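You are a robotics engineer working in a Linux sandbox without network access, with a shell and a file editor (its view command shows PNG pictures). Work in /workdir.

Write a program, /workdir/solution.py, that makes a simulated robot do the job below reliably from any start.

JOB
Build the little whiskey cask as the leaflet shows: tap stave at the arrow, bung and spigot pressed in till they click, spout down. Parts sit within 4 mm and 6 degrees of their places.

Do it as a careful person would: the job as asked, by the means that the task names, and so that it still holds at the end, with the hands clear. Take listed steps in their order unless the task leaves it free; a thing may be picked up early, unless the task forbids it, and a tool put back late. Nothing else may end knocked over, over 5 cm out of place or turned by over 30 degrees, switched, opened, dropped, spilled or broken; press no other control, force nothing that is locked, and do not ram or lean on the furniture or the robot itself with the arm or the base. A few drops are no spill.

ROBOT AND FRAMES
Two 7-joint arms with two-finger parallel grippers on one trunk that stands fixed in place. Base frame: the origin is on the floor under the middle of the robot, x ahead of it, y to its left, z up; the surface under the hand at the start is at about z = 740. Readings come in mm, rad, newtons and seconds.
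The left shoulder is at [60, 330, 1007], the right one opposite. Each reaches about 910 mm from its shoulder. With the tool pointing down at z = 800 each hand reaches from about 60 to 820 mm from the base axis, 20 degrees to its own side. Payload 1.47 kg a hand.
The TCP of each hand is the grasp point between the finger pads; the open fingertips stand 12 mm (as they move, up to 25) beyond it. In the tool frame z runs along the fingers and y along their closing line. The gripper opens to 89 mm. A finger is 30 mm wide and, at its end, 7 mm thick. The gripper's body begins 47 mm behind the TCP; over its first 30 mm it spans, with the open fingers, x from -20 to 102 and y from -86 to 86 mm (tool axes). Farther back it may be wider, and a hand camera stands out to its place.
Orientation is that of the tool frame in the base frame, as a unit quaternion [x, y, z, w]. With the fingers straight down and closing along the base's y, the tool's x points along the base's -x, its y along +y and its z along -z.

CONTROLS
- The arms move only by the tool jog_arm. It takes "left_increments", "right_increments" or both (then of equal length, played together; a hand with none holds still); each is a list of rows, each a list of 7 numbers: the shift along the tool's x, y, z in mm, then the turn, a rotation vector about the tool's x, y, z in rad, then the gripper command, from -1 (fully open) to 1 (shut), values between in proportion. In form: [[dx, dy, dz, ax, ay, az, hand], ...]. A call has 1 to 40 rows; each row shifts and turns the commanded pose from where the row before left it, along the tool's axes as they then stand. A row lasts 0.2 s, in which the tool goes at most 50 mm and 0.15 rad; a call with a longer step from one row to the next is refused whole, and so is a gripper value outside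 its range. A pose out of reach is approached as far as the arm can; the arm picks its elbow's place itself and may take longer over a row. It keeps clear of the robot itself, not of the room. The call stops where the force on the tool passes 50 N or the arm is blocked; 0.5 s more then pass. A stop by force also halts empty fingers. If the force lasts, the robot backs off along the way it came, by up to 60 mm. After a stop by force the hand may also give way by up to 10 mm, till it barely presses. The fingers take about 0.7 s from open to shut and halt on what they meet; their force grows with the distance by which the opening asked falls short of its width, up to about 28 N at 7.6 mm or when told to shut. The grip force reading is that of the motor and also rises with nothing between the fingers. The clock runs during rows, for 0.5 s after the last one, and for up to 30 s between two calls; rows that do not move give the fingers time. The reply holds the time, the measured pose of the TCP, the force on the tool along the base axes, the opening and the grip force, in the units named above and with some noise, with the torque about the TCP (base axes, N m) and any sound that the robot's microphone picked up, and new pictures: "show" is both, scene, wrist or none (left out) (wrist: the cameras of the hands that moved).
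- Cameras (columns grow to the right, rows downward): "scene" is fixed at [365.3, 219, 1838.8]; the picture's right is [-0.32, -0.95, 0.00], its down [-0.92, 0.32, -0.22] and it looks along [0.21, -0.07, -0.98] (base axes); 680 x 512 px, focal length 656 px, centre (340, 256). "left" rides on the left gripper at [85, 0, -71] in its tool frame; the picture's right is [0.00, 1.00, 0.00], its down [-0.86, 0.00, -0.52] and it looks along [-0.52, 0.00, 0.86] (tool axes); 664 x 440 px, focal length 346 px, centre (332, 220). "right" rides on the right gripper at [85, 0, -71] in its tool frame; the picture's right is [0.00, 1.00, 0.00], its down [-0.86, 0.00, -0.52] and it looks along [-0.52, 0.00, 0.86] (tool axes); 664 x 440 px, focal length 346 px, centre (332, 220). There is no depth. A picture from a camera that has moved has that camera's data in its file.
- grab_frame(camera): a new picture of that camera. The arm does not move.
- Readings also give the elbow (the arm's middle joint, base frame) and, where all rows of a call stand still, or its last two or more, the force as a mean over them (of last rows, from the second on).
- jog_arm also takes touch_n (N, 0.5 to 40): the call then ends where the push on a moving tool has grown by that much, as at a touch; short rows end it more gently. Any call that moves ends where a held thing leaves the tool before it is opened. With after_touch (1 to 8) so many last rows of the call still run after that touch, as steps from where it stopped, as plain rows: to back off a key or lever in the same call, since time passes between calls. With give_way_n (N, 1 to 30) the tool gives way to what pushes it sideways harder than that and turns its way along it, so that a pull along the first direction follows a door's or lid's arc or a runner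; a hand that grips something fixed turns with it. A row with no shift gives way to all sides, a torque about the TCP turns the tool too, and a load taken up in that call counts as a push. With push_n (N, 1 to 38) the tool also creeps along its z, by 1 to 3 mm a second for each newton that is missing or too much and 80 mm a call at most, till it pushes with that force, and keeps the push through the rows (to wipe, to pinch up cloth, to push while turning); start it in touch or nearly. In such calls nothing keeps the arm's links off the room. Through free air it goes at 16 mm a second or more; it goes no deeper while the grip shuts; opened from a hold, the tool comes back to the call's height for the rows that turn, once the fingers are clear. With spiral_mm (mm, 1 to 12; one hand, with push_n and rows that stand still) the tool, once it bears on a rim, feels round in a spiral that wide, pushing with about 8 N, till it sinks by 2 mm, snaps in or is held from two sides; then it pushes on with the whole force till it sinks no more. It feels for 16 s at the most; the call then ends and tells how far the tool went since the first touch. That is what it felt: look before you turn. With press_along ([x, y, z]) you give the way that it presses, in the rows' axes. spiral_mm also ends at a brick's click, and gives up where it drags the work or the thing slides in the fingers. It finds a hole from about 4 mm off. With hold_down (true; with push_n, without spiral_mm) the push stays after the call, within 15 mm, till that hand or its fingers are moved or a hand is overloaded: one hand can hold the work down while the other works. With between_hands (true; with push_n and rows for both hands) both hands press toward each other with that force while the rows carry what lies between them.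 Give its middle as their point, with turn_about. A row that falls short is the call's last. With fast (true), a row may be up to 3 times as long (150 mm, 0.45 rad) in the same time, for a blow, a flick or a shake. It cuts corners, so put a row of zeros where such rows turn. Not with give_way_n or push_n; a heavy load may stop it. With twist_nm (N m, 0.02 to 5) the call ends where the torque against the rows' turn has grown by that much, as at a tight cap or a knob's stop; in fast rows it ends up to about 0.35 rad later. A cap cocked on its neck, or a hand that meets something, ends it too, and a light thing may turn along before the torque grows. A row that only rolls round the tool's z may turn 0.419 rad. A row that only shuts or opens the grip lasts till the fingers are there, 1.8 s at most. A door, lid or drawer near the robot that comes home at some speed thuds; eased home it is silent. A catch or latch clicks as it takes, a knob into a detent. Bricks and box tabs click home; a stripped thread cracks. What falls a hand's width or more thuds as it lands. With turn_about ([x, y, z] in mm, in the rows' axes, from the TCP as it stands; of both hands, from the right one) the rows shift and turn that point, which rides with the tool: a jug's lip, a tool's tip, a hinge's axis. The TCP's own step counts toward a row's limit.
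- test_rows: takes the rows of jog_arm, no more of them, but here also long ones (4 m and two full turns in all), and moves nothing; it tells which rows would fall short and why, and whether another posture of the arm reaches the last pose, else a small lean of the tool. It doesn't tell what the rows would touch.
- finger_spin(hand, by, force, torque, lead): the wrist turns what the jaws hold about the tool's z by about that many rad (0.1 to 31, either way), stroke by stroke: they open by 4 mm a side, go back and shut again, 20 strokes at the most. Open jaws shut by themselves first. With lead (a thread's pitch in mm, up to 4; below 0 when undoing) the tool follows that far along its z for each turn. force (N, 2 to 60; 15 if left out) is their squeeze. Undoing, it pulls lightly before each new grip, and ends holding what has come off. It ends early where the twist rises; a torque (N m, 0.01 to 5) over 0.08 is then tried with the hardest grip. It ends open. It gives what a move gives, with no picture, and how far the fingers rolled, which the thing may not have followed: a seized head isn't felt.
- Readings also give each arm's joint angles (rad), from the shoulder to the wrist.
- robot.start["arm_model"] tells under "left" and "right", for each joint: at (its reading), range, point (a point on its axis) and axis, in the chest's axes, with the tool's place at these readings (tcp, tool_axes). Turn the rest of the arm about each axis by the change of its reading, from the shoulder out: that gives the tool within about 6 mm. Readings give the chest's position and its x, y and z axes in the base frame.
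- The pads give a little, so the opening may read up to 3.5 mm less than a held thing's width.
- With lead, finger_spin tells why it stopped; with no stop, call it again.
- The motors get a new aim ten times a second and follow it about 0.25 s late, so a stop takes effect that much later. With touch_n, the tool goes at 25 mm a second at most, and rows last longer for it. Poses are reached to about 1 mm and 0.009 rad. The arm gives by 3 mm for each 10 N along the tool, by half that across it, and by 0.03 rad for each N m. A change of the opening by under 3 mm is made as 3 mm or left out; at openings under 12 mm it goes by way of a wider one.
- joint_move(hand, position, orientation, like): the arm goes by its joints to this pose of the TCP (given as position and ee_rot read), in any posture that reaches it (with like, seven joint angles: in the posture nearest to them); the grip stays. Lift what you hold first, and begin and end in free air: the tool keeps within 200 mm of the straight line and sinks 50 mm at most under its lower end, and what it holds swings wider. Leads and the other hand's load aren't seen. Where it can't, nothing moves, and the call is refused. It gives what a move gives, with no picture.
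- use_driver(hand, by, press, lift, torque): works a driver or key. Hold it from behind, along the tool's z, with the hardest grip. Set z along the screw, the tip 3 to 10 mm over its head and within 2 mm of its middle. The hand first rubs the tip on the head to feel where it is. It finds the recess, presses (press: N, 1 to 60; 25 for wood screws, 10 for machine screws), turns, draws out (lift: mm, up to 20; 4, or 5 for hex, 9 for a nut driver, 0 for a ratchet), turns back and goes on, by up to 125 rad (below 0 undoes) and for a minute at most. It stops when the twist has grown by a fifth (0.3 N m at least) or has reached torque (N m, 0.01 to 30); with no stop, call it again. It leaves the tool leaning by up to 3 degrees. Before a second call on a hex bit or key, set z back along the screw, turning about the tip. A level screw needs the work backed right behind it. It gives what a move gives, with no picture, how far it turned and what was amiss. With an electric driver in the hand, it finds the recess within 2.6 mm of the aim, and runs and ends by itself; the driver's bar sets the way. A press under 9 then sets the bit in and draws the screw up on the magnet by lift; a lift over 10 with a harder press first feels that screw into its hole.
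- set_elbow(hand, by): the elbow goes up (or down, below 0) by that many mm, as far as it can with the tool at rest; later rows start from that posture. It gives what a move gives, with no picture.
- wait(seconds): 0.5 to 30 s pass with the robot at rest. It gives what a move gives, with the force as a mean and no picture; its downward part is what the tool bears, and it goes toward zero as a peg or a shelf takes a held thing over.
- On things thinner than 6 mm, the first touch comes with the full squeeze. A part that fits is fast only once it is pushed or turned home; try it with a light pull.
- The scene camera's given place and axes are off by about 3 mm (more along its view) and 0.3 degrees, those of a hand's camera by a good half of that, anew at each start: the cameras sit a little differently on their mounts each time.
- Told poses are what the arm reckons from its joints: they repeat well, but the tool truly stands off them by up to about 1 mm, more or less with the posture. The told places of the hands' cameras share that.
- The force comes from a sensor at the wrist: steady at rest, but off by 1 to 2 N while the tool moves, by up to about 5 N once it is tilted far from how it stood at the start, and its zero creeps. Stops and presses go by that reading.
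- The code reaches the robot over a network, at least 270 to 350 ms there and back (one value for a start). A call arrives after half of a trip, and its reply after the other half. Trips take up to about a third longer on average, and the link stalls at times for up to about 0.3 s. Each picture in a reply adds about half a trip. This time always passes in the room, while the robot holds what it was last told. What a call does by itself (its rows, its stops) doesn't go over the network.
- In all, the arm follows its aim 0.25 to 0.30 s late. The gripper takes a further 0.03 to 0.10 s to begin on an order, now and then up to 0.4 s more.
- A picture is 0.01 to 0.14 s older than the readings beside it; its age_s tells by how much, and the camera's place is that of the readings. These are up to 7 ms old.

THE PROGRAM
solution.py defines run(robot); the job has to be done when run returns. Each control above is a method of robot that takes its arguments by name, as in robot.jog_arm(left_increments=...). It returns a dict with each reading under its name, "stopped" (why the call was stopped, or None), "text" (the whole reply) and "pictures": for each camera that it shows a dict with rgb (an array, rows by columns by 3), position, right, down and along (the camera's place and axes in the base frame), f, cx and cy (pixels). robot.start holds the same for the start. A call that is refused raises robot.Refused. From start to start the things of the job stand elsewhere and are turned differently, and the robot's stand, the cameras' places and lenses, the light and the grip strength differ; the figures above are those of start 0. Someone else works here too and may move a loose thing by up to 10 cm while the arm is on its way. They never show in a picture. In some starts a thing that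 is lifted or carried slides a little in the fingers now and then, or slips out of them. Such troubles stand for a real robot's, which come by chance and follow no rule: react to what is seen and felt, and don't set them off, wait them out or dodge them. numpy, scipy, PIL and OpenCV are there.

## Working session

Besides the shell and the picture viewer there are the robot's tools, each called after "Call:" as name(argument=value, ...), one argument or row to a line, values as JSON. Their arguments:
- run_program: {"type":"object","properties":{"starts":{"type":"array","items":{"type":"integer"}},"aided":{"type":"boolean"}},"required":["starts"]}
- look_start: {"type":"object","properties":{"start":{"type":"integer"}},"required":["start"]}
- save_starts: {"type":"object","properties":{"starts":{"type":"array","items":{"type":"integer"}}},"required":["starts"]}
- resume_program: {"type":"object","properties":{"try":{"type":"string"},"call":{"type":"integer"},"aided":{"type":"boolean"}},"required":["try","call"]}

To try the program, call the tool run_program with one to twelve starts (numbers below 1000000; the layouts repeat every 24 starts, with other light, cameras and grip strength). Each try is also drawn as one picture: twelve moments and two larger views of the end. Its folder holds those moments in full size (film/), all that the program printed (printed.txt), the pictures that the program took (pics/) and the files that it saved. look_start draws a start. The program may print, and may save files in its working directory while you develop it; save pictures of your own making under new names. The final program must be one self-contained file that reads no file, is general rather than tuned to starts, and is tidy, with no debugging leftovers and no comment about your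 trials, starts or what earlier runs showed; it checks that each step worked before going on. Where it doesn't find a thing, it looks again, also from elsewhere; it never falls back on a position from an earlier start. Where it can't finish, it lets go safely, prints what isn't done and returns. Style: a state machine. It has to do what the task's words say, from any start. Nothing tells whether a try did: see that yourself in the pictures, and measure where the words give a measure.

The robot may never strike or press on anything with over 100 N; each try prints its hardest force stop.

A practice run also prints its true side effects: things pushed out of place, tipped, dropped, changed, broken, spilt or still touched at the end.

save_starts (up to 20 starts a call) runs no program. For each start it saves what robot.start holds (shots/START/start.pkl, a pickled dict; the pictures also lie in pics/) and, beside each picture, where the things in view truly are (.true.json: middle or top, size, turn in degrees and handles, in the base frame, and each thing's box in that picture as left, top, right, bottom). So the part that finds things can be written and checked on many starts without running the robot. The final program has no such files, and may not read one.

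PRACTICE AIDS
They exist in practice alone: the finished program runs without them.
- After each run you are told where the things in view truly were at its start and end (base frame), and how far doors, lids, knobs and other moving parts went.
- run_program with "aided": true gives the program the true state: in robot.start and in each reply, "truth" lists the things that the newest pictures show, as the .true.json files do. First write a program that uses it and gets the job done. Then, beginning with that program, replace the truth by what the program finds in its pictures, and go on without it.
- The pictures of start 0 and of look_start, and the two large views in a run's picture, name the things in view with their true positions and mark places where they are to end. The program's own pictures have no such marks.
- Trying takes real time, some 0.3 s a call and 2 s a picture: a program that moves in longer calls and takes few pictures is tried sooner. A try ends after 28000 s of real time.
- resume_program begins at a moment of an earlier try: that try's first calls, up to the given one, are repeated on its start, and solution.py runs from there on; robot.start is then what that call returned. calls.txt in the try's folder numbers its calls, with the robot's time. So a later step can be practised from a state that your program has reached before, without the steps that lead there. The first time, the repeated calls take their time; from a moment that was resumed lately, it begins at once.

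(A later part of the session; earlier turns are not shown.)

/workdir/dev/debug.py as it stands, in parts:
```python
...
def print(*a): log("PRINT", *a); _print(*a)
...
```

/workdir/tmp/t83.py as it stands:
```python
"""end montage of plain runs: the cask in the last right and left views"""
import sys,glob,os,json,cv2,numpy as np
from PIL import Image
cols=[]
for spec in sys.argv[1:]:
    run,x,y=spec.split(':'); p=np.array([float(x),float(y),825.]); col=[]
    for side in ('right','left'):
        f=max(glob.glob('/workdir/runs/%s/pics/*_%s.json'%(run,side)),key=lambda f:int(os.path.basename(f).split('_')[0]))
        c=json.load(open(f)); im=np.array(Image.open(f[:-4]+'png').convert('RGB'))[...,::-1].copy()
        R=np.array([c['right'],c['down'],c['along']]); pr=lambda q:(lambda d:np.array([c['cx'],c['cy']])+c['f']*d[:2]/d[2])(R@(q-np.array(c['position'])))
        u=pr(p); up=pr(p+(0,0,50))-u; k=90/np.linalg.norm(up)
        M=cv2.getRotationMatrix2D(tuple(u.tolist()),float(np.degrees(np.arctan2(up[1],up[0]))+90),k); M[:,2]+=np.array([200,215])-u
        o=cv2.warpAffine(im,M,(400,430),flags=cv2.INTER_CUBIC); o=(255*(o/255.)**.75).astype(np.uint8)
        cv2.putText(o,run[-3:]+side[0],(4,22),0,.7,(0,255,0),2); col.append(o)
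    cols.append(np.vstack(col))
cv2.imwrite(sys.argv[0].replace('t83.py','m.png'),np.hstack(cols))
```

View /workdir/tmp/m.png

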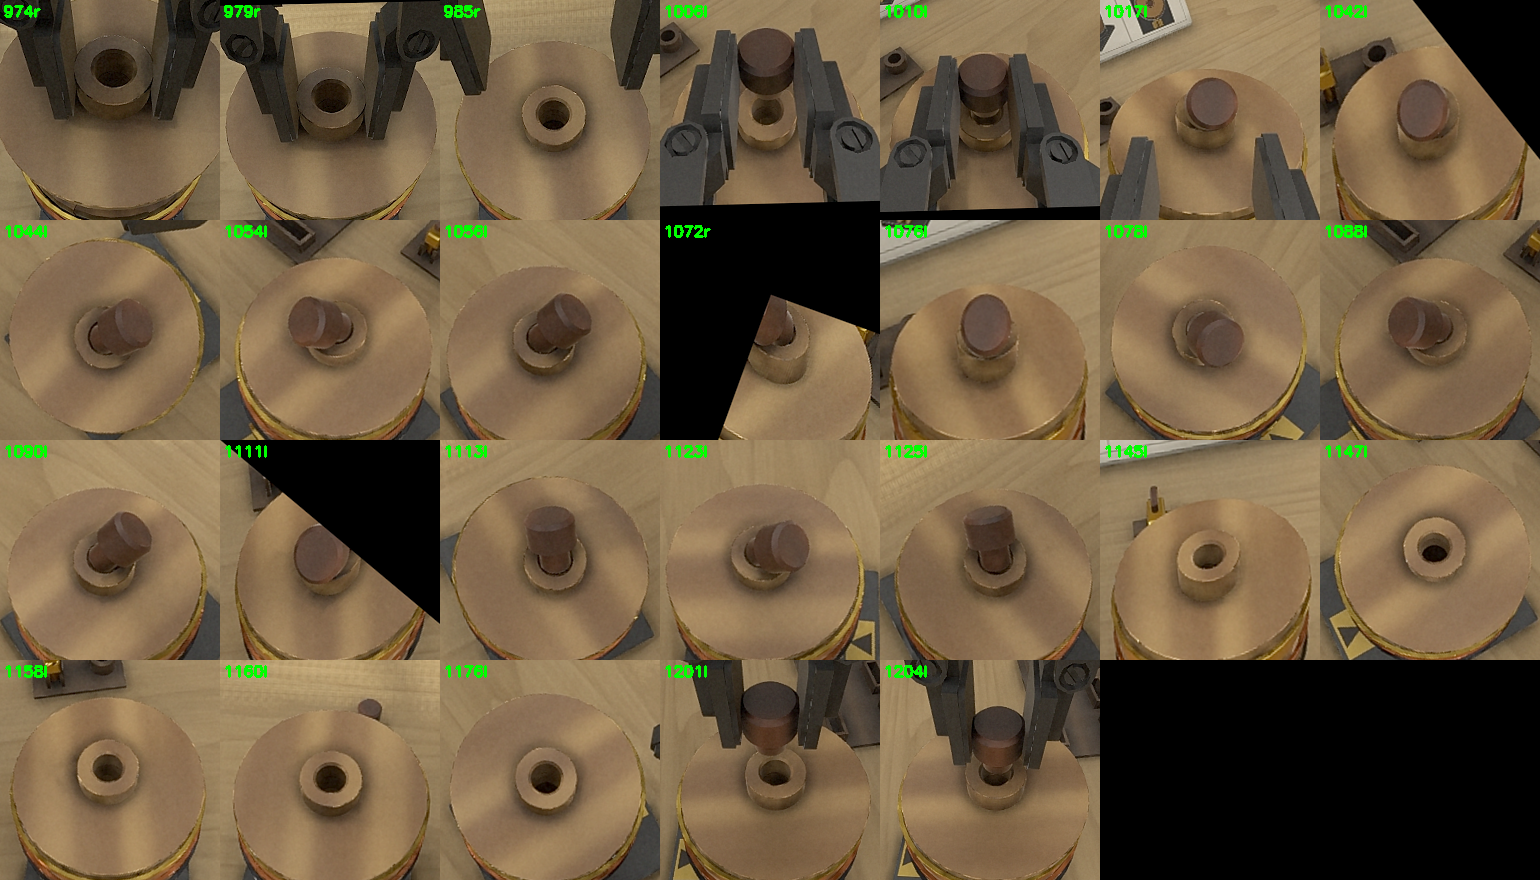

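Call:
run_program(
  starts=[533,534,535,536,537,538,539,540,541,542,543,544],
)

```text
start 533: the program ran to its end; ended at 1774 s after 949 calls; force stops 0; side effects: none; picture: runs/042_start533/film.png
truly, at the start (base frame, mm): cask stand middle [620.0, 65.0, 761.0], turned 2.0 degrees; tap stave middle [578.0, 397.0, 808.0], turned -92.0 degrees; oak stave middle [463.0, 147.0, 748.0], turned -60.0 degrees; oak stave middle [483.0, 223.0, 748.0], turned 129.0 degrees; oak stave middle [727.0, 399.0, 807.0], turned -75.0 degrees; oak stave middle [676.0, 325.0, 769.0], turned 65.0 degrees; oak stave middle [606.0, 304.0, 767.0], turned -142.0 degrees; oak stave middle [754.0, 397.0, 809.0], turned -90.0 degrees; oak stave middle [771.0, 235.0, 764.0], turned -126.0 degrees; iron hoop middle [556.0, -129.0, 746.0], turned -67.0 degrees; copper hoop middle [722.0, -95.0, 746.0], turned -91.0 degrees; brass hoop middle [575.0, -296.0, 746.0], turned -7.0 degrees; cask head middle [727.0, -233.0, 754.0], turned 169.0 degrees; bung middle [782.0, 74.0, 757.0], turned -173.0 degrees; brass spigot middle [753.0, 111.0, 773.0], turned -78.0 degrees; stave holder middle [667.0, 325.0, 750.0], turned -90.0 degrees
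truly, at the end (base frame, mm): cask stand middle [620.0, 65.0, 761.0], turned 2.0 degrees; tap stave middle [619.0, 25.0, 826.0], turned 1.0 degrees; oak stave middle [582.0, 114.0, 826.0], turned -134.0 degrees; oak stave middle [620.0, 129.0, 826.0], turned -179.0 degrees; oak stave middle [657.0, 113.0, 826.0], turned 134.0 degrees; oak stave middle [568.0, 77.0, 826.0], turned -89.0 degrees; oak stave middle [583.0, 41.0, 826.0], turned -45.0 degrees; iron hoop middle [620.0, 78.0, 840.0], turned -90.0 degrees; copper hoop middle [619.0, 78.0, 860.0], turned -65.0 degrees; brass hoop middle [619.0, 78.0, 881.0], turned 42.0 degrees; cask head middle [619.0, 79.0, 896.0], turned 170.0 degrees; bung middle [618.0, 79.0, 911.0], turned 132.0 degrees; brass spigot middle [620.0, 9.0, 806.0], turned 1.0 degrees; finial middle [570.0, -405.0, 759.0], turned -90.0 degrees; finial middle [570.0, -475.0, 759.0], turned -90.0 degrees; spreader disc middle [570.0, -545.0, 753.0], turned -90.0 degrees
set_down: something lies where the oak stave was to be set down
set_down: something lies where the oak stave was to be set down
approach: the oak stave isn't where it was
The cask is built.

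start 534: the program ran to its end; ended at 1736 s after 913 calls; force stops 0; side effects: none; picture: runs/042_start534/film.png
truly, at the start (base frame, mm): cask stand middle [592.0, 53.0, 761.0], turned -89.0 degrees; tap stave middle [599.0, 341.0, 808.0], turned -86.0 degrees; oak stave middle [419.0, 192.0, 748.0], turned -74.0 degrees; oak stave middle [610.0, 197.0, 808.0], turned -86.0 degrees; oak stave middle [652.0, 347.0, 808.0], turned -110.0 degrees; oak stave middle [646.0, 253.0, 754.0], turned 180.0 degrees; oak stave middle [748.0, 118.0, 748.0], turned 80.0 degrees; oak stave middle [656.0, 462.0, 748.0], turned 79.0 degrees; oak stave middle [730.0, 302.0, 754.0], turned -174.0 degrees; iron hoop middle [586.0, -129.0, 746.0], turned -96.0 degrees; copper hoop middle [740.0, -100.0, 746.0], turned -90.0 degrees; brass hoop middle [447.0, -256.0, 746.0], turned -179.0 degrees; cask head middle [824.0, -268.0, 754.0], turned -140.0 degrees; bung middle [728.0, -28.0, 751.0], turned -85.0 degrees; brass spigot middle [741.0, 69.0, 773.0], turned -90.0 degrees; finial middle [570.0, -405.0, 759.0], turned -90.0 degrees
truly, at the end (base frame, mm): cask stand middle [593.0, 53.0, 761.0], turned -89.0 degrees; tap stave middle [552.0, 53.0, 826.0], turned -89.0 degrees; oak stave middle [642.0, 90.0, 826.0], turned 135.0 degrees; oak stave middle [607.0, 105.0, 826.0], turned 179.0 degrees; oak stave middle [570.0, 91.0, 826.0], turned -136.0 degrees; iron hoop middle [605.0, 54.0, 840.0], turned -142.0 degrees; copper hoop middle [605.0, 54.0, 860.0], turned -125.0 degrees; brass hoop middle [605.0, 53.0, 881.0], turned -173.0 degrees; cask head middle [604.0, 53.0, 896.0], turned -163.0 degrees; bung middle [604.0, 53.0, 910.0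], turned 151.0 degrees; brass spigot middle [536.0, 53.0, 806.0], turned -89.0 degrees; finial middle [570.0, -405.0, 759.0], turned -90.0 degrees; finial middle [570.0, -475.0, 759.0], turned -90.0 degrees; spreader disc middle [570.0, -545.0, 753.0], turned -90.0 degrees; plain pillar middle [645.0, -545.0, 798.0], turned -90.0 degrees; rosemary basket middle [645.0, -475.0, 766.0], turned -90.0 degrees
set_stave: the oak stave doesn't go in
take: the oak stave slipped out of the left hand
take: the oak stave slipped out of the left hand
set_stave: the stave met something on its way down
set_stave: the stave met something on its way down
The cask is built.

start 535: the program ran to its end; ended at 1909 s after 938 calls; force stops 0; side effects: none; picture: runs/042_start535/film.png
truly, at the start (base frame, mm): cask stand middle [549.0, 60.0, 761.0], turned 90.0 degrees; tap stave middle [463.0, 362.0, 808.0], turned -74.0 degrees; oak stave middle [428.0, 312.0, 748.0], turned 171.0 degrees; oak stave middle [480.0, 199.0, 749.0], turned 33.0 degrees; oak stave middle [545.0, 437.0, 749.0], turned -88.0 degrees; oak stave middle [460.0, 313.0, 766.0], turned -69.0 degrees; oak stave middle [622.0, 253.0, 763.0], turned 111.0 degrees; oak stave middle [769.0, 440.0, 748.0], turned -28.0 degrees; oak stave middle [759.0, 295.0, 748.0], turned 156.0 degrees; iron hoop middle [524.0, -102.0, 746.0], turned -102.0 degrees; copper hoop middle [740.0, -100.0, 746.0], turned -90.0 degrees; brass hoop middle [554.0, -282.0, 746.0], turned -154.0 degrees; cask head middle [791.0, -297.0, 754.0], turned -5.0 degrees; bung middle [675.0, 12.0, 752.0], turned 150.0 degrees; brass spigot middle [764.0, 122.0, 773.0], turned -98.0 degrees; finial middle [570.0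, -405.0, 759.0], turned -90.0 degrees
truly, at the end (base frame, mm): cask stand middle [550.0, 60.0, 761.0], turned 90.0 degrees; oak stave middle [572.0, 98.0, 826.0], turned 137.0 degrees; oak stave middle [536.0, 112.0, 826.0], turned -179.0 degrees; oak stave middle [485.0, 61.0, 826.0], turned -89.0 degrees; oak stave middle [500.0, 97.0, 826.0], turned -134.0 degrees; iron hoop middle [537.0, 60.0, 840.0], turned -36.0 degrees; copper hoop middle [537.0, 60.0, 860.0], turned -83.0 degrees; brass hoop middle [537.0, 60.0, 881.0], turned -81.0 degrees; cask head middle [537.0, 61.0, 896.0], turned 91.0 degrees; bung middle [537.0, 61.0, 911.0], turned 139.0 degrees; brass spigot middle [606.0, 64.0, 806.0], turned 92.0 degrees; finial middle [570.0, -405.0, 759.0], turned -90.0 degrees; finial middle [570.0, -475.0, 759.0], turned -90.0 degrees; spreader disc middle [570.0, -545.0, 753.0], turned -90.0 degrees; stave holder middle [573.0, 317.0, 750.0], turned -75.0 degrees; plain pillar middle [645.0, -545.0, 798.0], turned -90.0 degrees
approach: the oak stave isn't where it was
set_down: the oak stave slipped out of the left hand
inspect: the stand isn't where it was
The cask is built.

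start 536: the program ran to its end; ended at 1491 s after 814 calls; force stops 0; side effects: none; picture: runs/042_start536/film.png
truly, at the start (base frame, mm): cask stand middle [602.0, 12.0, 761.0], turned -95.0 degrees; tap stave middle [566.0, 307.0, 808.0], turned -90.0 degrees; oak stave middle [432.0, 144.0, 748.0], turned -14.0 degrees; oak stave middle [509.0, -16.0, 759.0], turned -125.0 degrees; oak stave middle [625.0, 307.0, 808.0], turned 46.0 degrees; oak stave middle [648.0, 235.0, 808.0], turned -90.0 degrees; oak stave middle [744.0, 159.0, 754.0], turned -71.0 degrees; oak stave middle [693.0, 362.0, 750.0], turned 3.0 degrees; oak stave middle [834.0, 248.0, 748.0], turned 71.0 degrees; iron hoop middle [555.0, -162.0, 746.0], turned -104.0 degrees; copper hoop middle [740.0, -150.0, 746.0], turned -90.0 degrees; brass hoop middle [565.0, -327.0, 746.0], turned -117.0 degrees; cask head middle [761.0, -303.0, 754.0], turned -35.0 degrees; bung middle [752.0, -33.0, 752.0], turned 22.0 degrees; brass spigot middle [761.0, 77.0, 773.0], turned -92.0 degrees; finial middle [570.0, -455.0, 759.0], turned -90.0 degrees
truly, at the end (base frame, mm): cask stand middle [603.0, 12.0, 761.0], turned -95.0 degrees; tap stave middle [562.0, 16.0, 826.0], turned -95.0 degrees; oak stave middle [654.0, 45.0, 826.0], turned 130.0 degrees; oak stave middle [575.0, -23.0, 826.0], turned -50.0 degrees; oak stave middle [620.0, 62.0, 826.0], turned 175.0 degrees; oak stave middle [582.0, 51.0, 826.0], turned -140.0 degrees; iron hoop middle [615.0, 11.0, 840.0], turned -85.0 degrees; copper hoop middle [614.0, 11.0, 860.0], turned -114.0 degrees; brass hoop middle [614.0, 11.0, 881.0], turned -102.0 degrees; cask head middle [613.0, 11.0, 896.0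], turned -114.0 degrees; bung middle [613.0, 11.0, 911.0], turned -136.0 degrees; brass spigot middle [546.0, 18.0, 806.0], turned -95.0 degrees; finial middle [570.0, -455.0, 759.0], turned -90.0 degrees; finial middle [570.0, -525.0, 759.0], turned -90.0 degrees; spreader disc middle [570.0, -595.0, 753.0], turned -90.0 degrees; sealing ring middle [645.0, -455.0, 752.0], turned -90.0 degrees
set_stave: the oak stave doesn't go in
set_head: the head doesn't go in
The cask is built.

start 537: the program ran to its end; ended at 1344 s after 774 calls; force stops 0; side effects: none; picture: runs/042_start537/film.png
truly, at the start (base frame, mm): cask stand middle [560.0, 58.0, 761.0], turned -98.0 degrees; tap stave middle [566.0, 357.0, 808.0], turned -90.0 degrees; oak stave middle [370.0, 273.0, 748.0], turned 38.0 degrees; oak stave middle [545.0, 251.0, 762.0], turned 98.0 degrees; oak stave middle [623.0, 461.0, 748.0], turned 23.0 degrees; oak stave middle [648.0, 285.0, 808.0], turned -90.0 degrees; oak stave middle [618.0, 232.0, 808.0], turned 18.0 degrees; oak stave middle [844.0, 440.0, 748.0], turned -103.0 degrees; oak stave middle [761.0, 302.0, 761.0], turned 95.0 degrees; iron hoop middle [522.0, -104.0, 746.0], turned -89.0 degrees; copper hoop middle [731.0, -74.0, 746.0], turned -95.0 degrees; brass hoop middle [538.0, -262.0, 746.0], turned -171.0 degrees; cask head middle [830.0, -235.0, 754.0], turned -80.0 degrees; bung middle [805.0, 38.0, 752.0], turned -18.0 degrees; brass spigot middle [738.0, 111.0, 773.0], turned -95.0 degrees; finial middle [570.0, -405.0, 759.0], turned -90.0 degrees
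truly, at the end (base frame, mm): cask stand middle [561.0, 58.0, 761.0], turned -98.0 degrees; tap stave middle [521.0, 63.0, 826.0], turned -98.0 degrees; oak stave middle [614.0, 88.0, 826.0], turned 127.0 degrees; oak stave middle [581.0, 107.0, 826.0], turned 172.0 degrees; oak stave middle [543.0, 98.0, 826.0], turned -143.0 degrees; iron hoop middle [574.0, 56.0, 840.0], turned -151.0 degrees; copper hoop middle [574.0, 56.0, 860.0], turned -131.0 degrees; brass hoop middle [574.0, 56.0, 881.0], turned -151.0 degrees; cask head middle [574.0, 55.0, 896.0], turned -121.0 degrees; bung middle [574.0, 55.0, 911.0], turned -64.0 degrees; brass spigot middle [505.0, 66.0, 806.0], turned -98.0 degrees; finial middle [570.0, -405.0, 759.0], turned -90.0 degrees; finial middle [570.0, -475.0, 759.0], turned -90.0 degrees; spreader disc middle [570.0, -545.0, 753.0], turned -90.0 degrees; plain pillar middle [645.0, -545.0, 798.0], turned -90.0 degrees; rosemary basket middle [645.0, -475.0, 766.0], turned -90.0 degrees
The cask is built.

start 538: the program ran to its end; ended at 1333 s after 780 calls; force stops 0; side effects: none; picture: runs/042_start538/film.png
truly, at the start (base frame, mm): cask stand middle [563.0, 83.0, 761.0], turned -93.0 degrees; tap stave middle [566.0, 357.0, 808.0], turned -90.0 degrees; oak stave middle [483.0, 291.0, 748.0], turned 88.0 degrees; oak stave middle [485.0, 239.0, 748.0], turned 79.0 degrees; oak stave middle [648.0, 357.0, 808.0], turned -90.0 degrees; oak stave middle [648.0, 285.0, 808.0], turned -90.0 degrees; oak stave middle [612.0, 239.0, 754.0], turned 2.0 degrees; oak stave middle [587.0, 449.0, 748.0], turned -124.0 degrees; oak stave middle [840.0, 400.0, 748.0], turned -55.0 degrees; iron hoop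 middle [493.0, -112.0, 746.0], turned 10.0 degrees; copper hoop middle [682.0, -120.0, 746.0], turned -74.0 degrees; brass hoop middle [474.0, -291.0, 746.0], turned -83.0 degrees; cask head middle [888.0, -215.0, 754.0], turned -108.0 degrees; bung middle [728.0, 18.0, 754.0], turned -107.0 degrees; brass spigot middle [723.0, 121.0, 773.0], turned -91.0 degrees; stave holder middle [650.0, 285.0, 750.0], turned -90.0 degrees
truly, at the end (base frame, mm): cask stand middle [563.0, 83.0, 761.0], turned -93.0 degrees; tap stave middle [523.0, 86.0, 827.0], turned -93.0 degrees; oak stave middle [579.0, 134.0, 826.0], turned 177.0 degrees; oak stave middle [614.0, 117.0, 826.0], turned 132.0 degrees; oak stave middle [543.0, 122.0, 826.0], turned -139.0 degrees; iron hoop middle [576.0, 83.0, 841.0], turned -64.0 degrees; copper hoop middle [575.0, 83.0, 861.0], turned -102.0 degrees; brass hoop middle [576.0, 83.0, 882.0], turned -21.0 degrees; cask head middle [576.0, 84.0, 896.0], turned -37.0 degrees; bung middle [576.0, 84.0, 911.0], turned 131.0 degrees; brass spigot middle [508.0, 87.0, 807.0], turned -93.0 degrees; finial middle [570.0, -405.0, 759.0], turned -90.0 degrees; finial middle [570.0, -475.0, 759.0], turned -90.0 degrees; spreader disc middle [570.0, -545.0, 753.0], turned -90.0 degrees; plain pillar middle [645.0, -545.0, 798.0], turned -90.0 degrees; rosemary basket middle [645.0, -475.0, 766.0], turned -90.0 degrees
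The cask is built.

start 539: the program ran to its end; ended at 1269 s after 691 calls; force stops 0; side effects: none; picture: runs/042_start539/film.png
truly, at the start (base frame, mm): cask stand middle [557.0, 153.0, 761.0], turned -87.0 degrees; tap stave middle [557.0, 458.0, 808.0], turned -90.0 degrees; oak stave middle [452.0, 347.0, 802.0], turned -87.0 degrees; oak stave middle [635.0, 379.0, 768.0], turned -33.0 degrees; oak stave middle [600.0, 476.0, 803.0], turned 91.0 degrees; oak stave middle [654.0, 519.0, 749.0], turned -128.0 degrees; oak stave middle [714.0, 245.0, 748.0], turned -89.0 degrees; oak stave middle [728.0, 457.0, 808.0], turned -90.0 degrees; oak stave middle [777.0, 347.0, 748.0], turned -179.0 degrees; iron hoop middle [580.0, 0.0, 746.0], turned -90.0 degrees; copper hoop middle [729.0, 11.0, 746.0], turned -102.0 degrees; brass hoop middle [480.0, -161.0, 746.0], turned 140.0 degrees; cask head middle [798.0, -182.0, 754.0], turned -78.0 degrees; bung middle [806.0, 140.0, 751.0], turned -21.0 degrees; brass spigot middle [762.0, 174.0, 773.0], turned -102.0 degrees; finial middle [570.0, -305.0, 759.0], turned -90.0 degrees
truly, at the end (base frame, mm): cask stand middle [558.0, 153.0, 761.0], turned -87.0 degrees; tap stave middle [517.0, 149.0, 826.0], turned -86.0 degrees; oak stave middle [605.0, 192.0, 826.0], turned 138.0 degrees; oak stave middle [568.0, 205.0, 826.0], turned -177.0 degrees; oak stave middle [533.0, 189.0, 826.0], turned -132.0 degrees; iron hoop middle [570.0, 154.0, 841.0], turned -170.0 degrees; copper hoop middle [570.0, 154.0, 860.0], turned -89.0 degrees; brass hoop middle [570.0, 154.0, 881.0], turned -109.0 degrees; cask head middle [570.0, 153.0, 896.0], turned -73.0 degrees; bung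 middle [570.0, 153.0, 911.0], turned -41.0 degrees; brass spigot middle [501.0, 148.0, 806.0], turned -86.0 degrees; finial middle [570.0, -375.0, 759.0], turned -90.0 degrees; spreader disc middle [570.0, -445.0, 753.0], turned -90.0 degrees; plain pillar middle [645.0, -445.0, 798.0], turned -90.0 degrees; finial middle [570.0, -305.0, 759.0], turned -90.0 degrees; rosemary basket middle [645.0, -375.0, 766.0], turned -90.0 degrees
The cask is built.

start 540: the program ran to its end; ended at 1748 s after 940 calls; force stops 0; side effects: none; picture: runs/042_start540/film.png
truly, at the start (base frame, mm): cask stand middle [593.0, 60.0, 761.0], turned -90.0 degrees; tap stave middle [566.0, 357.0, 808.0], turned -90.0 degrees; oak stave middle [429.0, 243.0, 748.0], turned -158.0 degrees; oak stave middle [531.0, 171.0, 749.0], turned 58.0 degrees; oak stave middle [497.0, 413.0, 748.0], turned 90.0 degrees; oak stave middle [615.0, 304.0, 754.0], turned -178.0 degrees; oak stave middle [648.0, 213.0, 808.0], turned -90.0 degrees; oak stave middle [693.0, 292.0, 754.0], turned -4.0 degrees; oak stave middle [738.0, 174.0, 753.0], turned -6.0 degrees; iron hoop middle [405.0, 4.0, 746.0], turned -23.0 degrees; copper hoop middle [697.0, -91.0, 746.0], turned -90.0 degrees; brass hoop middle [608.0, -286.0, 746.0], turned 91.0 degrees; cask head middle [781.0, -271.0, 754.0], turned -118.0 degrees; bung middle [740.0, -17.0, 757.0], turned 148.0 degrees; brass spigot middle [759.0, 69.0, 773.0], turned -78.0 degrees; finial middle [570.0, -405.0, 759.0], turned -90.0 degrees
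truly, at the end (base frame, mm): cask stand middle [593.0, 60.0, 761.0], turned -90.0 degrees; tap stave middle [553.0, 60.0, 827.0], turned -90.0 degrees; oak stave middle [571.0, 98.0, 826.0], turned -135.0 degrees; oak stave middle [570.0, 23.0, 827.0], turned -45.0 degrees; oak stave middle [607.0, 112.0, 826.0], turned 179.0 degrees; oak stave middle [643.0, 96.0, 826.0], turned 134.0 degrees; iron hoop middle [606.0, 60.0, 841.0], turned -11.0 degrees; copper hoop middle [606.0, 60.0, 860.0], turned -120.0 degrees; brass hoop middle [607.0, 60.0, 882.0], turned 139.0 degrees; cask head middle [608.0, 59.0, 896.0], turned -150.0 degrees; bung middle [608.0, 59.0, 911.0], turned -171.0 degrees; brass spigot middle [537.0, 61.0, 807.0], turned -90.0 degrees; finial middle [570.0, -405.0, 759.0], turned -90.0 degrees; finial middle [570.0, -475.0, 759.0], turned -90.0 degrees; spreader disc middle [570.0, -545.0, 753.0], turned -90.0 degrees; plain pillar middle [645.0, -545.0, 798.0], turned -90.0 degrees
set_stave: the oak stave slipped out of the left hand
take: the oak stave slipped out of the left hand
The cask is built.

start 541: the program ran to its end; ended at 1746 s after 923 calls; force stops 1, the hardest at 50 N; side effects: none; picture: runs/042_start541/film.png
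truly, at the start (base frame, mm): cask stand middle [593.0, 4.0, 761.0], turned -93.0 degrees; tap stave middle [566.0, 307.0, 808.0], turned -90.0 degrees; oak stave middle [468.0, 303.0, 748.0], turned 73.0 degrees; oak stave middle [431.0, 98.0, 748.0], turned -147.0 degrees; oak stave middle [779.0, 301.0, 754.0], turned 59.0 degrees; oak stave middle [618.0, 270.0, 808.0], turned -135.0 degrees; oak stave middle [656.0, 84.0, 754.0], turned 70.0 degrees; oak stave middle [650.0, 434.0, 748.0], turned 177.0 degrees; oak stave middle [755.0, 221.0, 765.0], turned 73.0 degrees; iron hoop middle [596.0, -167.0, 746.0], turned -85.0 degrees; copper hoop middle [740.0, -150.0, 746.0], turned -90.0 degrees; brass hoop middle [432.0, -289.0, 746.0], turned 19.0 degrees; cask head middle [679.0, -327.0, 754.0], turned -42.0 degrees; bung middle [719.0, -41.0, 752.0], turned 80.0 degrees; brass spigot middle [756.0, 72.0, 773.0], turned -95.0 degrees; stave holder middle [650.0, 235.0, 750.0], turned -90.0 degrees
truly, at the end (base frame, mm): cask stand middle [593.0, 4.0, 761.0], turned -93.0 degrees; tap stave middle [554.0, 7.0, 827.0], turned -93.0 degrees; oak stave middle [611.0, 55.0, 826.0], turned 175.0 degrees; oak stave middle [568.0, -32.0, 826.0], turned -48.0 degrees; oak stave middle [574.0, 44.0, 826.0], turned -140.0 degrees; oak stave middle [645.0, 37.0, 826.0], turned 130.0 degrees; iron hoop middle [606.0, 3.0, 841.0], turned 33.0 degrees; copper hoop middle [606.0, 4.0, 860.0], turned -141.0 degrees; brass hoop middle [606.0, 4.0, 881.0], turned -40.0 degrees; cask head middle [607.0, 2.0, 896.0], turned -101.0 degrees; bung middle [607.0, 2.0, 910.0], turned -152.0 degrees; brass spigot middle [538.0, 8.0, 807.0], turned -93.0 degrees; finial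 middle [570.0, -455.0, 759.0], turned -90.0 degrees; finial middle [570.0, -525.0, 759.0], turned -90.0 degrees; spreader disc middle [570.0, -595.0, 753.0], turned -90.0 degrees; sealing ring middle [645.0, -455.0, 752.0], turned -90.0 degrees
take: the oak stave isn't between the fingers as it should be
set_down: the spigot slipped out of the left hand
The cask is built.

start 542: the program ran to its end; ended at 1767 s after 940 calls; force stops 0; side effects: none; picture: runs/042_start542/film.png
truly, at the start (base frame, mm): cask stand middle [604.0, 67.0, 761.0], turned -102.0 degrees; tap stave middle [566.0, 357.0, 808.0], turned -90.0 degrees; oak stave middle [446.0, 375.0, 748.0], turned -168.0 degrees; oak stave middle [382.0, 216.0, 748.0], turned 94.0 degrees; oak stave middle [611.0, 441.0, 748.0], turned -164.0 degrees; oak stave middle [648.0, 285.0, 808.0], turned -90.0 degrees; oak stave middle [671.0, 220.0, 769.0], turned -67.0 degrees; oak stave middle [795.0, 396.0, 748.0], turned 15.0 degrees; oak stave middle [691.0, 328.0, 754.0], turned 179.0 degrees; iron hoop middle [558.0, -126.0, 746.0], turned -89.0 degrees; copper hoop middle [718.0, -118.0, 746.0], turned -86.0 degrees; brass hoop middle [468.0, -270.0, 746.0], turned 80.0 degrees; cask head middle [845.0, -287.0, 754.0], turned 149.0 degrees; bung middle [808.0, 63.0, 751.0], turned 16.0 degrees; brass spigot middle [752.0, 118.0, 773.0], turned -88.0 degrees; finial middle [570.0, -405.0, 759.0], turned -90.0 degrees
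truly, at the end (base frame, mm): cask stand middle [604.0, 67.0, 761.0], turned -102.0 degrees; tap stave middle [564.0, 77.0, 826.0], turned -102.0 degrees; oak stave middle [660.0, 93.0, 826.0], turned 124.0 degrees; oak stave middle [627.0, 115.0, 826.0], turned 168.0 degrees; oak stave middle [589.0, 108.0, 826.0], turned -148.0 degrees; iron hoop middle [616.0, 65.0, 841.0], turned -38.0 degrees; copper hoop middle [616.0, 65.0, 861.0], turned -131.0 degrees; brass hoop middle [616.0, 65.0, 882.0], turned 144.0 degrees; cask head middle [616.0, 66.0, 896.0], turned 161.0 degrees; bung middle [616.0, 66.0, 911.0], turned -15.0 degrees; brass spigot middle [549.0, 80.0, 806.0], turned -102.0 degrees; finial middle [570.0, -405.0, 759.0], turned -90.0 degrees; finial middle [570.0, -475.0, 759.0], turned -90.0 degrees; spreader disc middle [570.0, -545.0, 753.0], turned -90.0 degrees; plain pillar middle [645.0, -545.0, 798.0], turned -90.0 degrees; rosemary basket middle [645.0, -475.0, 766.0], turned -90.0 degrees
take: the oak stave isn't between the fingers as it should be
take: the oak stave isn't between the fingers as it should be
The cask is built.

start 543: the program ran to its end; ended at 1267 s after 677 calls; force stops 0; side effects: none; picture: runs/042_start543/film.png
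truly, at the start (base frame, mm): cask stand middle [489.0, 131.0, 761.0], turned 91.0 degrees; tap stave middle [566.0, 407.0, 808.0], turned -90.0 degrees; oak stave middle [568.0, 335.0, 808.0], turned -90.0 degrees; oak stave middle [444.0, 291.0, 748.0], turned 155.0 degrees; oak stave middle [643.0, 497.0, 748.0], turned 89.0 degrees; oak stave middle [648.0, 335.0, 808.0], turned -90.0 degrees; oak stave middle [664.0, 202.0, 748.0], turned -107.0 degrees; oak stave middle [713.0, 505.0, 802.0], turned -90.0 degrees; oak stave middle [779.0, 374.0, 748.0], turned -9.0 degrees; iron hoop middle [513.0, -39.0, 746.0], turned -107.0 degrees; copper hoop middle [718.0, -55.0, 746.0], turned -90.0 degrees; brass hoop middle [489.0, -206.0, 746.0], turned 155.0 degrees; cask head middle [766.0, -239.0, 754.0], turned -169.0 degrees; bung middle [745.0, 81.0, 752.0], turned 102.0 degrees; brass spigot middle [660.0, 104.0, 773.0], turned -87.0 degrees; tap holder middle [660.0, 79.0, 753.0], turned -87.0 degrees
truly, at the end (base frame, mm): cask stand middle [489.0, 132.0, 761.0], turned 91.0 degrees; oak stave middle [476.0, 183.0, 826.0], turned -180.0 degrees; oak stave middle [424.0, 133.0, 826.0], turned -91.0 degrees; oak stave middle [439.0, 95.0, 826.0], turned -45.0 degrees; oak stave middle [512.0, 169.0, 826.0], turned 135.0 degrees; oak stave middle [475.0, 80.0, 826.0], turned 0.0 degrees; oak stave middle [439.0, 169.0, 826.0], turned -136.0 degrees; oak stave middle [513.0, 96.0, 826.0], turned 46.0 degrees; iron hoop middle [475.0, 132.0, 840.0], turned -5.0 degrees; copper hoop middle [475.0, 132.0, 861.0], turned -92.0 degrees; brass hoop middle [475.0, 132.0, 882.0], turned -141.0 degrees; cask head middle [473.0, 132.0, 896.0], turned -76.0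 degrees; bung middle [473.0, 132.0, 910.0], turned 44.0 degrees; brass spigot middle [544.0, 133.0, 807.0], turned 91.0 degrees; finial middle [570.0, -425.0, 759.0], turned -90.0 degrees; finial middle [570.0, -355.0, 759.0], turned -90.0 degrees
The cask is built.

start 544: the program ran to its end; ended at 2002 s after 1142 calls; force stops 0; side effects: none; picture: runs/042_start544/film.png
truly, at the start (base frame, mm): cask stand middle [555.0, 66.0, 761.0], turned -93.0 degrees; tap stave middle [566.0, 357.0, 808.0], turned -90.0 degrees; oak stave middle [568.0, 285.0, 808.0], turned -90.0 degrees; oak stave middle [653.0, 133.0, 755.0], turned 29.0 degrees; oak stave middle [597.0, 480.0, 748.0], turned -116.0 degrees; oak stave middle [682.0, 310.0, 767.0], turned 93.0 degrees; oak stave middle [666.0, 268.0, 772.0], turned -148.0 degrees; oak stave middle [756.0, 407.0, 749.0], turned 27.0 degrees; oak stave middle [840.0, 318.0, 748.0], turned -48.0 degrees; iron hoop middle [453.0, -144.0, 746.0], turned -169.0 degrees; copper hoop middle [718.0, -95.0, 746.0], turned -84.0 degrees; brass hoop middle [602.0, -297.0, 746.0], turned -3.0 degrees; cask head middle [752.0, -230.0, 754.0], turned 179.0 degrees; bung middle [736.0, 22.0, 762.0], turned -114.0 degrees; brass spigot middle [759.0, 69.0, 773.0], turned -114.0 degrees; stave holder middle [650.0, 285.0, 750.0], turned -90.0 degrees
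truly, at the end (base frame, mm): cask stand middle [555.0, 66.0, 761.0], turned -93.0 degrees; tap stave middle [515.0, 68.0, 826.0], turned -93.0 degrees; oak stave middle [607.0, 100.0, 826.0], turned 132.0 degrees; oak stave middle [535.0, 105.0, 826.0], turned -138.0 degrees; oak stave middle [571.0, 117.0, 826.0], turned 177.0 degrees; iron hoop middle [569.0, 65.0, 840.0], turned -179.0 degrees; copper hoop middle [568.0, 65.0, 860.0], turned -129.0 degrees; brass hoop middle [568.0, 65.0, 881.0], turned 19.0 degrees; cask head middle [570.0, 65.0, 896.0], turned 136.0 degrees; bung middle [570.0, 65.0, 911.0], turned 168.0 degrees; brass spigot middle [499.0, 69.0, 806.0], turned -93.0 degrees; finial middle [570.0, -405.0, 759.0], turned -90.0 degrees; finial middle [570.0, -475.0, 759.0], turned -90.0 degrees; spreader disc middle [570.0, -545.0, 753.0], turned -90.0 degrees; plain pillar middle [645.0, -545.0, 798.0], turned -90.0 degrees; rosemary basket middle [645.0, -475.0, 766.0], turned -90.0 degrees
set_down: the oak stave slipped out of the left hand
set_stave: the oak stave slipped out of the left hand
take: the brass hoop slipped out of the right hand
set_head: the head isn't in its place
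survey: joint_move was refused: it found no way there; nothing moved
survey: joint_move was refused: it found no way there; nothing moved
choose: no head can be taken
choose: no head can be taken
The cask is built.
```

```bash
cd /workdir && cmp solution.py tmp/solution_041.py && cmp solution.py runs/042_start544/solution.py && echo "file is the tested one"
python3 tmp/t83.py 042_start533:619:78 042_start534:605:54 042_start535:537:60 042_start536:614:11 && cp tmp/m.png tmp/end042a.png
python3 tmp/t83.py 042_start537:574:56 042_start538:576:83 042_start539:570:154 042_start540:606:60 && cp tmp/m.png tmp/end042b.png
python3 tmp/t83.py 042_start541:606:4 042_start542:616:65 042_start543:475:132 042_start544:568:65 && cp tmp/m.png tmp/end042c.png
python3 - <<'EOF'
import numpy as np
R=[(533,(620,65,2),(618,79),(620,9,1)),(534,(593,53,-89),(604,53),(536,53,-89)),(535,(550,60,90),(537,61),(606,64,92)),(536,(603,12,-95),(613,11),(546,18,-95)),(537,(561,58,-98),(574,55),(505,66,-98)),(538,(563,83,-93),(576,84),(508,87,-93)),(539,(558,153,-87),(570,153),(501,148,-86)),(540,(593,60,-90),(608,59),(537,61,-90)),(541,(593,4,-93),(607,2),(538,8,-93)),(542,(604,67,-102),(616,66),(549,80,-102)),(543,(489,132,91),(473,132),(544,133,91)),(544,(555,66,-93),(570,65),(499,69,-93))]
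for s,(x,y,a),b,(sx,sy,sa) in R:
    t=np.radians(a); front=np.array([np.sin(t),-np.cos(t)]); c=np.array([x,y])-13*front
    print(s,'bung/head off axis %.1f'%np.hypot(*(b-c)),'spigot off place %.1f'%np.hypot(*((sx,sy)-(c+68.7*front))),'turn',sa-a)
EOF
grep -c "slipped out" runs/041_*/printed.txt runs/042_*/printed.txt | sed 's/runs.0.._start//; s/.printed.txt//' | tr '\n' ' '
```

```text
file is the tested one
533 bung/head off axis 1.8 spigot off place 2.0 turn -1
534 bung/head off axis 2.0 spigot off place 1.6 turn 0
535 bung/head off axis 1.0 spigot off place 4.0 turn 2
536 bung/head off axis 3.0 spigot off place 1.9 turn 0
537 bung/head off axis 1.2 spigot off place 0.9 turn 0
538 bung/head off axis 1.7 spigot off place 1.3 turn 0
539 bung/head off axis 1.2 spigot off place 2.5 turn 1
540 bung/head off axis 2.2 spigot off place 1.0 turn 0
541 bung/head off axis 1.7 spigot off place 1.3 turn 0
542 bung/head off axis 1.8 spigot off place 1.5 turn 0
543 bung/head off axis 3.0 spigot off place 0.7 turn 0
544 bung/head off axis 2.0 spigot off place 0.4 turn 0
642:2 666:1 690:2 714:3 533:0 534:2 535:1 536:0 537:0 538:0 539:0 540:2 541:1 542:0 543:0 544:3 
```

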